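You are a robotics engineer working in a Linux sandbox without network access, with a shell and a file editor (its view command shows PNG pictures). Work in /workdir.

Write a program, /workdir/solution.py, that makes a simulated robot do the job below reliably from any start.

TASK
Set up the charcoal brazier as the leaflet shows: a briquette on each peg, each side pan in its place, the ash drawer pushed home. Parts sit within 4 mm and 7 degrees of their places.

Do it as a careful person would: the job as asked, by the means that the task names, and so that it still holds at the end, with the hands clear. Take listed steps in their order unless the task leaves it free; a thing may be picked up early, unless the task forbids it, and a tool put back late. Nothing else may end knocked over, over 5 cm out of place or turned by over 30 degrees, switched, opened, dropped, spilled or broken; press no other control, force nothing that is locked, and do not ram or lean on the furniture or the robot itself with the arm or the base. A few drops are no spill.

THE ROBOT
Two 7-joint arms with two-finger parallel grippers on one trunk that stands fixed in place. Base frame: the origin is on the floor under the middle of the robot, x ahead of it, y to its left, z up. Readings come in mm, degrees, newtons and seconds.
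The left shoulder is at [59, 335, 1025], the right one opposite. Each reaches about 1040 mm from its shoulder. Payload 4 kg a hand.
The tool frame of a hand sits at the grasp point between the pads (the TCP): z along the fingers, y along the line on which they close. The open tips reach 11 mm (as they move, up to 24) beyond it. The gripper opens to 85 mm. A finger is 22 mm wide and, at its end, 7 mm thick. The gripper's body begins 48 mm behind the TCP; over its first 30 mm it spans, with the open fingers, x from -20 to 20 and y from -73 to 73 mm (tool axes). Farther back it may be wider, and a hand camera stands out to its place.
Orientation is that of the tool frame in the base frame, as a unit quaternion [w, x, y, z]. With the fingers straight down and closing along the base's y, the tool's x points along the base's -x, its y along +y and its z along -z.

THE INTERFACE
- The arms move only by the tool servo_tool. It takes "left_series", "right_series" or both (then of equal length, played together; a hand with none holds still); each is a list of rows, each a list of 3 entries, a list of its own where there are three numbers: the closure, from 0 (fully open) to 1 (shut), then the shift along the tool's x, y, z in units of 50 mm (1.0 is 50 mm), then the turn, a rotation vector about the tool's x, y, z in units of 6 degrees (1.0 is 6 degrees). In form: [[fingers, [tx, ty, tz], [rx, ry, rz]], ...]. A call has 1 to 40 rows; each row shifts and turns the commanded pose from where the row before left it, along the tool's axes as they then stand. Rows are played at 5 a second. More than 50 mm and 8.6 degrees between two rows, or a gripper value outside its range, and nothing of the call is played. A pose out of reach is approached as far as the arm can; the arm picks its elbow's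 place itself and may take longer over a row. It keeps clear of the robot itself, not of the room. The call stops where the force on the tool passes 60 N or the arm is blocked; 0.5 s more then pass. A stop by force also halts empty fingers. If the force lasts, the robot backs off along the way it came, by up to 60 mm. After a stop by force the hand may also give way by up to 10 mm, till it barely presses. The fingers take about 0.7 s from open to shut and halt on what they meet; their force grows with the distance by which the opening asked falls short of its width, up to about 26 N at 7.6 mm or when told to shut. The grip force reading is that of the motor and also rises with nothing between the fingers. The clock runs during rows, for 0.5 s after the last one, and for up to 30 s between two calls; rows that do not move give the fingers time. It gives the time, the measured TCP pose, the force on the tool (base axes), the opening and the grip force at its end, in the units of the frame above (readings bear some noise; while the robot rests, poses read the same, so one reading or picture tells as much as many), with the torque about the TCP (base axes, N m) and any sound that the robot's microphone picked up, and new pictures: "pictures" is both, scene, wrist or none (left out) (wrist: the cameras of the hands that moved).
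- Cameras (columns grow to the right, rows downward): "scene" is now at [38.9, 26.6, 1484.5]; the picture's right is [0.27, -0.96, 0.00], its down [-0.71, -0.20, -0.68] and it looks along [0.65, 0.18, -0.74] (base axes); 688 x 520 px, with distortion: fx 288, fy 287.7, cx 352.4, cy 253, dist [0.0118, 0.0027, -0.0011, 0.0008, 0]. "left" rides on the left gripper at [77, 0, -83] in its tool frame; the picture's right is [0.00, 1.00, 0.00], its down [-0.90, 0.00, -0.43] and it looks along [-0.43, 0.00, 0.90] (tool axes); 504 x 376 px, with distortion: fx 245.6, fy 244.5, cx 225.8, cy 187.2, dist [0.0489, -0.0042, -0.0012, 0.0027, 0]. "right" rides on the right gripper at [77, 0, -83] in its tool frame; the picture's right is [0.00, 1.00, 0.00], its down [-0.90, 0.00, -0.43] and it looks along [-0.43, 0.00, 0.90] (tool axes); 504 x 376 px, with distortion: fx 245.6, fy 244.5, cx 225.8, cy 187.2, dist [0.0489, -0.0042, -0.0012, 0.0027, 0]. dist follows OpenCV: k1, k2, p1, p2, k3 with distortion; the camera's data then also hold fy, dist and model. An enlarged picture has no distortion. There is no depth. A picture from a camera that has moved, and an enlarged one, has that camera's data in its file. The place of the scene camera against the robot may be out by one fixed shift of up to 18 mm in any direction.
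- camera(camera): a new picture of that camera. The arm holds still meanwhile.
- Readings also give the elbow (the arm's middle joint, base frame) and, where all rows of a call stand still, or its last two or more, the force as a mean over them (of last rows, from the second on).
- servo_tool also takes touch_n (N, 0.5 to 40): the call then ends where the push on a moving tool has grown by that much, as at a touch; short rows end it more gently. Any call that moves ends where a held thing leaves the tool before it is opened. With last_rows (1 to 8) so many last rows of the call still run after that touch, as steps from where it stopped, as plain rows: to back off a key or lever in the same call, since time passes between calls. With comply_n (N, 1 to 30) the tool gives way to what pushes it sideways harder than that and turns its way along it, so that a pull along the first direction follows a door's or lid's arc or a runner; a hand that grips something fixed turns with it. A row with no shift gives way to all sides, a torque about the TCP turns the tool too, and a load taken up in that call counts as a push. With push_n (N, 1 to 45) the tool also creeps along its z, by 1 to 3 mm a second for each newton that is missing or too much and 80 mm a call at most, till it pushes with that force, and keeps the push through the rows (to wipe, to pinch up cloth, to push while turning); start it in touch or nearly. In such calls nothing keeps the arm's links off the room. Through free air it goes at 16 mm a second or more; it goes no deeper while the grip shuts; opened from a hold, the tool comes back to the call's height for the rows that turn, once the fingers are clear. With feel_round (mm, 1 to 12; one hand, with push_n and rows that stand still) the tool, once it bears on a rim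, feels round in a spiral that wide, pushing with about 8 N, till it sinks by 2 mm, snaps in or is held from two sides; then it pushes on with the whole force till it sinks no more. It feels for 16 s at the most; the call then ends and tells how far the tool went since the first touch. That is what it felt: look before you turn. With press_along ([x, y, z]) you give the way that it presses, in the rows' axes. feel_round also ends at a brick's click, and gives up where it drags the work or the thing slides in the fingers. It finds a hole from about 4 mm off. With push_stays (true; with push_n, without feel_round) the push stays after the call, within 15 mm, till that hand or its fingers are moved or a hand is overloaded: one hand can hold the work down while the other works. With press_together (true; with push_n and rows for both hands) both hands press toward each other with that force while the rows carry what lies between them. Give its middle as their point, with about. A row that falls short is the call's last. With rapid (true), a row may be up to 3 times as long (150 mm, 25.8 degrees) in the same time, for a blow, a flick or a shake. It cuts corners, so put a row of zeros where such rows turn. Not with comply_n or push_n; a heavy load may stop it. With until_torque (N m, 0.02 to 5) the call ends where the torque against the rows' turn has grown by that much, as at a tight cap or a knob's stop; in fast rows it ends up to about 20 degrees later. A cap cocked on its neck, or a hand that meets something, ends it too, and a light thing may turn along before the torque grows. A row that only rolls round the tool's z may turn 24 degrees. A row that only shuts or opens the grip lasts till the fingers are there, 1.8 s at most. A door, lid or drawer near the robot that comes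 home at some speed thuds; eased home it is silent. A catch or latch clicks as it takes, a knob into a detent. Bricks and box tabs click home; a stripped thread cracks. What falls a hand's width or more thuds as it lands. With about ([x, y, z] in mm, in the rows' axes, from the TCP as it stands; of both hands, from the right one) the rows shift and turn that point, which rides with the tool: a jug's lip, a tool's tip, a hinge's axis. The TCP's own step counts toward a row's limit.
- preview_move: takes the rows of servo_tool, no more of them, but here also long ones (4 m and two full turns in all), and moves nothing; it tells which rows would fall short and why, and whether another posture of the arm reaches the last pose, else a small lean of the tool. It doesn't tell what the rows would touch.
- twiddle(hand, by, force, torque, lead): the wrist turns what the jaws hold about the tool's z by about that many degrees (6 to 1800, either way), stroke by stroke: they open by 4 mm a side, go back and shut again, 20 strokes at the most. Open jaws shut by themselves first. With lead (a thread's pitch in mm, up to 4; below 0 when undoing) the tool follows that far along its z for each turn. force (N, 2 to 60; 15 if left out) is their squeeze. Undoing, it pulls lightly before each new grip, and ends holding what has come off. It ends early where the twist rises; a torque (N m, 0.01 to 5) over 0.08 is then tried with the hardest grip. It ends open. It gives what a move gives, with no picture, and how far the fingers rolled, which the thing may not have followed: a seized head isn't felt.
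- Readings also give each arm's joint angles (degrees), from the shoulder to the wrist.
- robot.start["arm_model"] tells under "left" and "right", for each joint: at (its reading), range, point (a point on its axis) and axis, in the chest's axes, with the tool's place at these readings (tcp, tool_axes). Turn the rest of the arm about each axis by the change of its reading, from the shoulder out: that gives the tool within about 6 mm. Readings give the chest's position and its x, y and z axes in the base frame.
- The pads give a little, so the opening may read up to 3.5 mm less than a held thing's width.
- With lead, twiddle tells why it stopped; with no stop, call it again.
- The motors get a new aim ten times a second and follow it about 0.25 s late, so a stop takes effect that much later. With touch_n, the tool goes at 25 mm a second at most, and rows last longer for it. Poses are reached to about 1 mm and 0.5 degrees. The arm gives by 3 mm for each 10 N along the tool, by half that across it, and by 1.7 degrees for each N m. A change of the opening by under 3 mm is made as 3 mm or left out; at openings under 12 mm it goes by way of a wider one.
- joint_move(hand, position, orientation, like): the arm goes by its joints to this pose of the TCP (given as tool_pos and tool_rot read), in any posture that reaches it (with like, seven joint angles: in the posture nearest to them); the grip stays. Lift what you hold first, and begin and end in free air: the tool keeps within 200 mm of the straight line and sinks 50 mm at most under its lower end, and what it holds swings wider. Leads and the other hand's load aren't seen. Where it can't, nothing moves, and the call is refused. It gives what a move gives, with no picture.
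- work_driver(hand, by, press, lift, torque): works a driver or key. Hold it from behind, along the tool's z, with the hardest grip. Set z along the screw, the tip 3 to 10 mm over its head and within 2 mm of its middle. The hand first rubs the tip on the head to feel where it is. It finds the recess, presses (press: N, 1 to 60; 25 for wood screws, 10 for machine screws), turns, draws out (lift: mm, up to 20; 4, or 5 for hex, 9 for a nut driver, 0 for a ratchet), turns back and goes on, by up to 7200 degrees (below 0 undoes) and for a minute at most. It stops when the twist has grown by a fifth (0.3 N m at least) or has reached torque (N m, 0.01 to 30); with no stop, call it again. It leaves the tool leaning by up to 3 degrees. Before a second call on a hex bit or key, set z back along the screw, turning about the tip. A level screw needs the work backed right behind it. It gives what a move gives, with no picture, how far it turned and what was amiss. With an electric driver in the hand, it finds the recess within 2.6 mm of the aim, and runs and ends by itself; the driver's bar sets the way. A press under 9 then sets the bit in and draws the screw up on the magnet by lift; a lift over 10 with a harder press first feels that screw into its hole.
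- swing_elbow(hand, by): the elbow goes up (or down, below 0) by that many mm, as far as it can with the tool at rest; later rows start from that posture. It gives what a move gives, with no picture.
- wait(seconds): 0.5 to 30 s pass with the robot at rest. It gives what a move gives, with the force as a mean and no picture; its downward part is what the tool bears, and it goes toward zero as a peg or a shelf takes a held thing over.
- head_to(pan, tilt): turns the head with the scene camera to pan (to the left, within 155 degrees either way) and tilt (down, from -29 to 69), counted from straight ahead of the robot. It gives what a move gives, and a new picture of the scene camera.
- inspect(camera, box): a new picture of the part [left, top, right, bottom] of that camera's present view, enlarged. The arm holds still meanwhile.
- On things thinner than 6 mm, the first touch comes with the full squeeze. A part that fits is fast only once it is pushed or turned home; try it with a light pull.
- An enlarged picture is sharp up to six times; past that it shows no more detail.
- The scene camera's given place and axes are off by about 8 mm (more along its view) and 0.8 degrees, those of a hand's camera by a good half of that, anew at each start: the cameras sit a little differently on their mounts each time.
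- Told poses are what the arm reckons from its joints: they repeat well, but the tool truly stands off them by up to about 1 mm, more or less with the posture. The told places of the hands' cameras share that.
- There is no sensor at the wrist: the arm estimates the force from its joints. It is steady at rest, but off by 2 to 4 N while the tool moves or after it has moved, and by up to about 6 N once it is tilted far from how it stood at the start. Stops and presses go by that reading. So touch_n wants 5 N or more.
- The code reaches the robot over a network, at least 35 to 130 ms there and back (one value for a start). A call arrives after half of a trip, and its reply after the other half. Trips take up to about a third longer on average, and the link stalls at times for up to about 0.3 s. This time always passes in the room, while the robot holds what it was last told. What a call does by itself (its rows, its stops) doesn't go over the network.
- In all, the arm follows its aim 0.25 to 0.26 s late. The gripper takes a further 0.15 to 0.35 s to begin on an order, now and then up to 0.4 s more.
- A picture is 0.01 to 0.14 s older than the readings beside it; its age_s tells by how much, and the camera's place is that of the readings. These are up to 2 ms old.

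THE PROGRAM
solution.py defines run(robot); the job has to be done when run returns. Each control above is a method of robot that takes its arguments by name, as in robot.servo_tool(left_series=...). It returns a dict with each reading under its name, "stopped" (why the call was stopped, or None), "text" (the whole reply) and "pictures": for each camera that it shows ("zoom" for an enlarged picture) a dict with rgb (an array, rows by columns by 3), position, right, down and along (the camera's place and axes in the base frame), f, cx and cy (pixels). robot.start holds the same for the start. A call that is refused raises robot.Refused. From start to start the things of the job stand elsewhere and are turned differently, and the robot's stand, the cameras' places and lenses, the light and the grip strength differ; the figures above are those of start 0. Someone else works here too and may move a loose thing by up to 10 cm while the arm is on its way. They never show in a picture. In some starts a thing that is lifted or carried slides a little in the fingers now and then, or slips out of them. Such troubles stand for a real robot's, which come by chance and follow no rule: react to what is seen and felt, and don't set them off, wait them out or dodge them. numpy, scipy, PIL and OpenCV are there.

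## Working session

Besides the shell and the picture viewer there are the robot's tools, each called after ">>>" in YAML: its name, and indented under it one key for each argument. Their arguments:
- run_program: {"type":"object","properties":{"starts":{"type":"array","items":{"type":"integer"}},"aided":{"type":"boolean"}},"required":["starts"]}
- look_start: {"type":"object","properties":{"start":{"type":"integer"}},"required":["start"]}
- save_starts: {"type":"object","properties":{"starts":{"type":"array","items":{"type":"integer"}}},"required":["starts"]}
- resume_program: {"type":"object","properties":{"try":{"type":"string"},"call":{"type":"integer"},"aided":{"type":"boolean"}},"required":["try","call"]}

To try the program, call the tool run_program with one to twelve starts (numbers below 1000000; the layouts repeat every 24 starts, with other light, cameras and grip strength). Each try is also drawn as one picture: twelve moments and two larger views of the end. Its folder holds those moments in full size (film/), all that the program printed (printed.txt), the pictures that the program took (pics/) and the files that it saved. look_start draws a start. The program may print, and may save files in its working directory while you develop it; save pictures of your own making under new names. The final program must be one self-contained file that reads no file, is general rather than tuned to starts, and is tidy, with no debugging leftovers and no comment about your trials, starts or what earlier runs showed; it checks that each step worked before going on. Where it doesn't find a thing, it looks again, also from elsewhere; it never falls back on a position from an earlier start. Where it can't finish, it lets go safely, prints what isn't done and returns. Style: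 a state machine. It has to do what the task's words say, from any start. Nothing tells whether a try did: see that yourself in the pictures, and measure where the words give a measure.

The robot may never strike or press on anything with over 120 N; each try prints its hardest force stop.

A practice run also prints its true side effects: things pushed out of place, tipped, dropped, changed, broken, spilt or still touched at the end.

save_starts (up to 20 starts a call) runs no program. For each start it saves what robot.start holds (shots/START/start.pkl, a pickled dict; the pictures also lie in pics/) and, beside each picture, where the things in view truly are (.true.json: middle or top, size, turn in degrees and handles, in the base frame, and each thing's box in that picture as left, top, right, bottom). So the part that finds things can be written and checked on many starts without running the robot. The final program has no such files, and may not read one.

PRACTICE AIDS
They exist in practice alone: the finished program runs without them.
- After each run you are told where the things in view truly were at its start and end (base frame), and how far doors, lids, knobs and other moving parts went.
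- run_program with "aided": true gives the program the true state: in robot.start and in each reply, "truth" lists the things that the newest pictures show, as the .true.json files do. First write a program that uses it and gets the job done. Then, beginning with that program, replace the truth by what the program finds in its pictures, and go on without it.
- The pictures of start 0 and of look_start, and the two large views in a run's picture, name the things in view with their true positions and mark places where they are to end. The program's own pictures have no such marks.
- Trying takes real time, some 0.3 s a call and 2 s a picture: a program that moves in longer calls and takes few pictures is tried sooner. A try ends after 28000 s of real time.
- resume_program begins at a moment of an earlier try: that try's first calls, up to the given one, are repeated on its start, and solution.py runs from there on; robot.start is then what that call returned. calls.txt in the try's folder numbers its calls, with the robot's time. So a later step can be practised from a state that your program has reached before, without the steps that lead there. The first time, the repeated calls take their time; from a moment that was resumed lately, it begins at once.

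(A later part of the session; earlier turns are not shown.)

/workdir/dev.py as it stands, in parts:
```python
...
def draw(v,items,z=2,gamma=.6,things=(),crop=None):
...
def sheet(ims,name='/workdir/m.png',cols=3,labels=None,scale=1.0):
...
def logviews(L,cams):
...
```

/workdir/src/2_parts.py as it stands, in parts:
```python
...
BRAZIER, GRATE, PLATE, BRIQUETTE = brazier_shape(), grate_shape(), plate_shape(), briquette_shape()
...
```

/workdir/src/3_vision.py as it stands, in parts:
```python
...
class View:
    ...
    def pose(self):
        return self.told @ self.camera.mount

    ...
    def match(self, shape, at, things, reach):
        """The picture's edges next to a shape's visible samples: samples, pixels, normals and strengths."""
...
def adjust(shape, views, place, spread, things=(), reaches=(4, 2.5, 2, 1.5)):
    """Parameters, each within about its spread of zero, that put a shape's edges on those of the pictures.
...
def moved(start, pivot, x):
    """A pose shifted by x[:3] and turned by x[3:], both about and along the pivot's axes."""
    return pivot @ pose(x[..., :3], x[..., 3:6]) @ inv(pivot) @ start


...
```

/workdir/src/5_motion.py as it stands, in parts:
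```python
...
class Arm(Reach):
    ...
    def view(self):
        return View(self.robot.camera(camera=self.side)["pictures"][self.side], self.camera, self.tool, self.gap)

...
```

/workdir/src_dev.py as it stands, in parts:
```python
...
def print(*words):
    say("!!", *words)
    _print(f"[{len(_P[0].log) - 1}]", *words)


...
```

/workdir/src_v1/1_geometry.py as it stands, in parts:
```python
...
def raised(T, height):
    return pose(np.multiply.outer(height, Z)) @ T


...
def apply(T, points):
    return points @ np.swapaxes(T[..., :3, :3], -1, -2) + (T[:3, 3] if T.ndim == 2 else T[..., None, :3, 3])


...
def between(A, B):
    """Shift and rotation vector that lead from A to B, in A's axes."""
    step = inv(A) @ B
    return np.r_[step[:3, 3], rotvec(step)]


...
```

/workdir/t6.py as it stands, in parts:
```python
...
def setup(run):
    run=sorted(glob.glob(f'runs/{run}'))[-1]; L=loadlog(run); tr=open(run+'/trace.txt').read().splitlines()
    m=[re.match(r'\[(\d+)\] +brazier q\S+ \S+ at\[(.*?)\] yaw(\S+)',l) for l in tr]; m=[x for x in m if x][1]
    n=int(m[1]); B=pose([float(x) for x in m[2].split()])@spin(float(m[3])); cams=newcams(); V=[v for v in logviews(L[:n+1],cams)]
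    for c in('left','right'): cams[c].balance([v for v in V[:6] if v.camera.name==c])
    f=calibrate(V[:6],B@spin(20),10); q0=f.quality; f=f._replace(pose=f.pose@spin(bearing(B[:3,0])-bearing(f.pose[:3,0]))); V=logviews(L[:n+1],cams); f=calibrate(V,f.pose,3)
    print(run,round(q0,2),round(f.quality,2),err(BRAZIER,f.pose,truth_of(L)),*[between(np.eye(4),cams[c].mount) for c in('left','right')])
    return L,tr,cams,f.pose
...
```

```bash
cd /workdir && free -m | head -2; for r in 011_start24 010_start1 010_start3; do python3 t17.py $r; done
```

```text
               total        used        free      shared  buff/cache   available
Mem:            3984         335        3644          13         225        3649
runs/011_start24 0.65 0.7 d[ 1.7 -0.1  0.3] yaw-0.0 tilt0/0 [-1.08  0.11 -1.22 -0.7  -0.12  0.48] [-1.99 -5.25  2.88 -0.15 -0.24  0.42]
   briqu 6 left [ 1.2  1.9 -4.2 -0.  -0.  -0.2] sd [1.1 0.9 0.6 0.3 0.4 0.3]
   briqu 6 right [-0.5  1.1 -4.2 -0.4 -0.1  0.1] sd [1.1 1.1 0.6 0.4 0.4 0.4]
   fire  1 left [ 0.3  0.8 -3.6  0.  -0.  -0.1] sd [1.4 1.9 0.9 0.4 0.4 0.4]
runs/010_start1 0.71 0.75 d[-0.1  0.6  2.1] yaw-0.0 tilt0/0 [ 1.27 -4.75  1.49  0.25  0.36 -0.13] [ 0.94 -1.94  5.28  0.   -0.11  0.14]
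   briqu 6 left [-0.2 -0.2 -1.2 -0.2  0.1 -0.2] sd [1.1 0.6 0.4 0.2 0.4 0.3]
   kimch 4 left [ 0.  -0.2 -0.3 -0.   0.   0.1] sd [0.9 0.6 0.4 0.2 0.3 0.4]
   fire  3 left [-0.6  0.3 -0.4  0.1  0.2 -0. ] sd [0.7 0.6 0.5 0.2 0.2 0.3]
runs/010_start3 0.72 0.73 d[ 0.6 -0.1  3.6] yaw0.1 tilt0/0 [ 5.41  5.51  0.34  0.08 -0.31  0.19] [ 1.33  0.73 -2.06 -0.25  0.28 -0.59]
   briqu 5 left [-0.5  0.6  0.8 -0.   0.   0.2] sd [1.2 1.3 1.  0.5 0.5 0.5]
   briqu 5 right [-1.1 -1.  -1.  -0.4  0.2  0.3] sd [1.  0.8 0.5 0.3 0.4 0.3]
   kimch 5 left [-1.2  0.6  0.5  0.1  0.3 -0. ] sd [0.6 0.8 0.6 0.2 0.2 0.3]
   kimch 5 right [-0.2  0.1 -1.5 -0.1  0.1 -0.1] sd [0.8 0.8 0.5 0.2 0.3 0.2]
   fire  3 left [-1.   0.   0.5 -0.1  0.2 -0.1] sd [0.7 0.7 0.7 0.2 0.2 0.3]
```

```bash
cd /workdir && cat > t18.py <<'EOF'
from t6 import *
L,tr,cams,B=setup('011_start24'); V=logviews(L[:72],cams)
m0={c:cams[c].mount.copy() for c in cams}
print([ (v.call,v.camera.name[0]) for v in V])
for dz,bz in ((0,0),(-2,1.6),(-4.2,1.6),(-4.2,3.5),(-6,4),(3,-2)):
    for c in('left','right'): cams[c].mount=m0[c]@pose(dz*Z)
    cameras=[cams['left'],cams['right']]; b=raised(B,bz)
    def mounts(x,camera):
        part=x[...,6*cameras.index(camera)+6:]; return camera.mount@pose(part[...,:3],part[...,3:6])
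    def place(x,view): return view.pose@inv(view.told@mounts(x,view.camera))@moved(b,b,x)
    x,q,s=adjust(BRAZIER,V,place,np.array([10,10,3,.01,.01,3]+[6,6,9,.6,.6,.6]*2),reaches=(2,2,2,1.5,1.5))
    print(dz,bz,round(q,3),moved(b,b,x)[:3,3].round(1),*[between(m0[c.name],mounts(x,c)).round(1) for c in cameras])
for c in('left','right'): cams[c].mount=m0[c]
vs=[v for v in V if v.call in (56,59,65,68)]
sheet([draw(v,[(BRAZIER,B)],z=2)[:,:900] for v in vs[:2]]+[draw(v,[],z=2)[:,:900] for v in vs[:2]],cols=2,scale=.9)
EOF
python3 t18.py
```

```text
runs/011_start24 0.65 0.7 d[ 1.7 -0.1  0.3] yaw-0.0 tilt0/0 [-1.08  0.11 -1.22 -0.7  -0.12  0.48] [-1.99 -5.25  2.88 -0.15 -0.24  0.42]
[(6, 'l'), (9, 'l'), (12, 'l'), (18, 'r'), (21, 'r'), (24, 'r'), (27, 'r'), (30, 'r'), (33, 'r'), (36, 'r'), (41, 'l'), (44, 'l'), (47, 'l'), (50, 'l'), (56, 'r'), (59, 'r'), (65, 'l'), (68, 'l'), (71, 'l')]
0 0 0.696 [738.8 206.9 738.2] [-0.  -0.3  0.1 -0.  -0.   0. ] [ 0.1 -0.4  0.1 -0.1 -0.   0.1]
-2 1.6 0.696 [738.7 206.9 738.8] [-0.  -0.1 -0.6 -0.  -0.   0. ] [ 0.4 -0.4 -0.7 -0.1 -0.1  0.1]
-4.2 1.6 0.691 [738.7 206.9 738.9] [-0.1 -0.1 -0.8 -0.  -0.   0. ] [-0.2 -0.9 -1.2 -0.2  0.   0.1]
-4.2 3.5 0.69 [738.7 206.9 739.4] [-0.1  0.1 -1.3 -0.   0.   0. ] [ 0.7 -0.4 -1.5 -0.1 -0.1  0.1]
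-6 4 0.682 [738.6 206.9 739.9] [-0.2  0.3 -1.7 -0.   0.  -0. ] [-0.8 -1.4 -3.2 -0.3  0.1  0.1]
3 -2 0.695 [738.9 207.  737.7] [-0.1 -0.5  0.7 -0.   0.   0. ] [-0.  -0.5  0.6 -0.  -0.   0. ]
```

View /workdir/m.png

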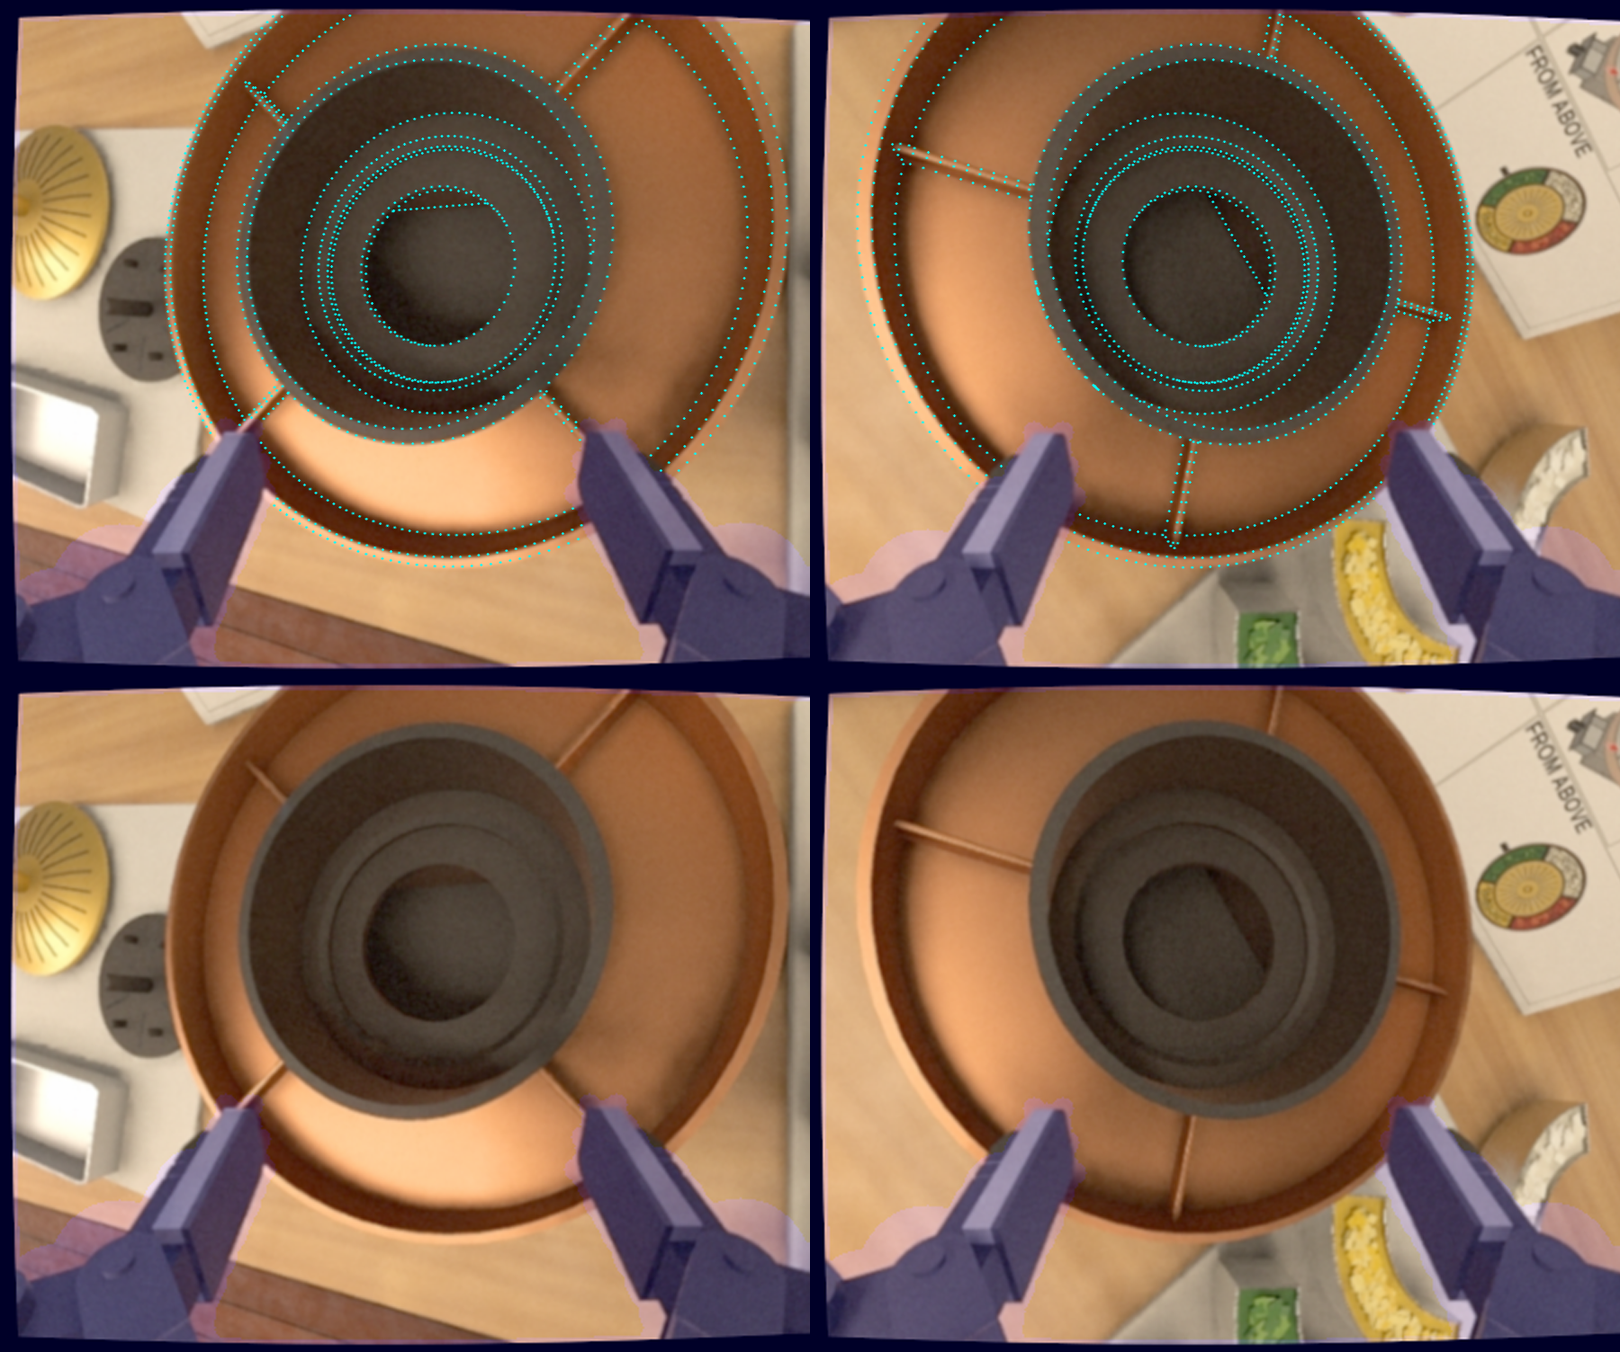

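```bash
cd /workdir && cat > t18.py <<'EOF'
from t6 import *
for run in sys.argv[1:]:
  L,tr,cams,B=setup(run); n=[int(re.match(r'\[(\d+)',l)[1]) for l in tr if 'brazier q' in l][1]; V=logviews(L[:n+1],cams)
  m0={c:cams[c].mount.copy() for c in cams}
  d=np.array([norm(v.pose[:3,3]-apply(B,90*Z)) for v in V]); print(d.round())
  for lim,zs in ((700,3),(420,3),(330,3),(420,.01),(330,.01)):
    cameras=[cams['left'],cams['right']]; b=B.copy()
    if zs<1: b[2,3]=740
    def mounts(x,camera):
        part=x[...,6*cameras.index(camera)+6:]; return camera.mount@pose(part[...,:3],part[...,3:6])
    def place(x,view): return view.pose@inv(view.told@mounts(x,view.camera))@moved(b,b,x)
    x,q,s=adjust(BRAZIER,[v for v,k in zip(V,d) if k<lim],place,np.array([10,10,zs,.01,.01,3]+[6,6,9,.6,.6,.6]*2),reaches=(3,2,2,2,1.5,1.5))
    print(lim,zs,round(q,3),moved(b,b,x)[:3,3].round(1),*[between(m0[c.name],mounts(x,c)).round(1) for c in cameras])
EOF
python3 t18.py 011_start24 010_start5 010_start3 011_start29
```

```text
runs/011_start24 0.65 0.7 d[ 1.7 -0.1  0.3] yaw-0.0 tilt0/0 [-1.08  0.11 -1.22 -0.7  -0.12  0.48] [-1.99 -5.25  2.88 -0.15 -0.24  0.42]
[370. 368. 369. 365. 370. 376. 511. 623. 547. 427. 502. 626. 621. 486. 203. 203. 163. 163. 219.]
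700 3 0.696 [738.8 206.9 738.1] [-0.  -0.3  0.1 -0.  -0.   0. ] [ 0.  -0.4  0.1 -0.1 -0.   0. ]
420 3 0.699 [738.6 206.9 738.3] [-0.3 -0.3 -0.1 -0.1  0.1  0.1] [-0.1 -0.4 -0.  -0.1  0.  -0. ]
330 3 0.708 [739.  207.2 738. ] [-0.3 -0.2  0.3  0.1 -0.   0.1] [-0.  -0.6  0.2  0.  -0.  -0. ]
420 0.01 0.687 [738.5 206.8 740. ] [-0.5  0.3 -2.  -0.1  0.1  0. ] [ 1.  -0.3 -1.7 -0.2 -0.1 -0. ]
330 0.01 0.673 [738.7 206.8 740. ] [-0.2  0.3 -1.9 -0.   0.  -0. ] [ 0.8  0.1 -1.5 -0.   0.   0. ]
runs/010_start5 0.65 0.69 d[ 1.8 -1.   2.3] yaw-0.1 tilt0/0 [ 2.37 -7.47  1.49  0.14  0.05 -0.25] [ 2.92  1.2  -4.15  0.02  0.82  0.03]
[363. 364. 375. 348. 350. 452. 504. 627. 540. 431. 475. 648. 594. 461. 166. 166. 201. 202. 234.]
700 3 0.692 [ 668.8 -372.   740.2] [ 0.3 -0.4  0.  -0.1 -0.  -0.1] [-0.3 -0.1 -0.  -0.   0.1  0. ]
420 3 0.706 [ 668.8 -372.   740.5] [ 0.1 -0.9 -0.5 -0.1 -0.1  0.1] [-0.2 -0.1 -0.2 -0.   0.  -0. ]
330 3 0.691 [ 667.6 -372.4  740.5] [ 1.2 -0.7 -0.7 -0.2 -0.1  0.1] [ 0.7 -0.8 -0.7  0.  -0.  -0.1]
420 0.01 0.702 [ 668.9 -372.1  740. ] [ 0.1 -1.   0.  -0.1 -0.1  0.1] [-0.5 -0.3  0.1 -0.   0.1 -0.1]
330 0.01 0.697 [ 668.  -372.7  740. ] [ 1.1 -1.  -0.1 -0.1 -0.1  0.1] [ 0.5 -1.  -0.1  0.  -0.1 -0.1]
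runs/010_start3 0.72 0.73 d[ 0.6 -0.1  3.6] yaw0.1 tilt0/0 [ 5.41  5.51  0.34  0.08 -0.31  0.19] [ 1.33  0.73 -2.06 -0.25  0.28 -0.59]
[364. 360. 363. 367. 366. 366. 559. 627. 585. 489. 497. 619. 604. 479. 163. 165. 163. 165. 224.]
700 3 0.733 [650.7 162.9 741.3] [ 0.2  0.1  0.2  0.  -0.   0. ] [ 0.1 -0.2  0.2 -0.  -0.  -0.1]
420 3 0.742 [650.4 163.  742.1] [-0.7 -0.5 -1.1 -0.2  0.1  0.1] [-0.2  0.2 -0.5 -0.  -0.   0.1]
330 3 0.706 [650.9 163.  740.8] [ 0.1 -0.3  0.5  0.   0.   0.1] [ 0.  -0.3  0.8  0.  -0.   0. ]
420 0.01 0.723 [650.8 162.8 740. ] [ 0.1 -0.7  1.1 -0.  -0.   0.1] [ 0.9 -1.2  1.1 -0.1 -0.1 -0.1]
330 0.01 0.707 [651.2 163.  740. ] [ 0.2 -0.6  1.2  0.   0.1  0. ] [ 0.3 -0.9  1.4  0.  -0.   0. ]
runs/011_start29 0.66 0.72 d[-0.7  0.6  3.1] yaw-0.2 tilt0/0 [ 3.16  2.52 -3.76 -0.25 -0.25  0.27] [-2.27 -1.14  3.96 -0.44  0.22 -0.38]
[356. 357. 349. 362. 359. 465. 495. 619. 534. 422. 467. 645. 594. 463. 156. 158. 206. 207. 241.]
700 3 0.725 [ 666.2 -370.4  741.1] [ 0.2 -0.1  0.  -0.  -0.   0. ] [-0.1 -0.2 -0.  -0.   0.  -0. ]
420 3 0.735 [ 666.1 -370.5  741.2] [-0.2  0.1 -0.1  0.   0.1 -0. ] [-0.1 -0.3 -0.1 -0.1  0.   0.1]
330 3 0.732 [ 666.7 -370.4  740.8] [-0.4 -0.2  0.4  0.   0.  -0. ] [-0.1 -0.2  0.5 -0.  -0.1  0. ]
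420 0.01 0.729 [ 666.6 -370.7  740. ] [-0.1 -0.1  1.1  0.   0.1 -0. ] [-0.9 -0.7  1.  -0.   0.1  0. ]
330 0.01 0.723 [ 667.2 -370.5  740. ] [-0.5 -0.4  1.3  0.  -0.  -0. ] [-0.8 -0.4  1.2 -0.  -0.1 -0. ]
```

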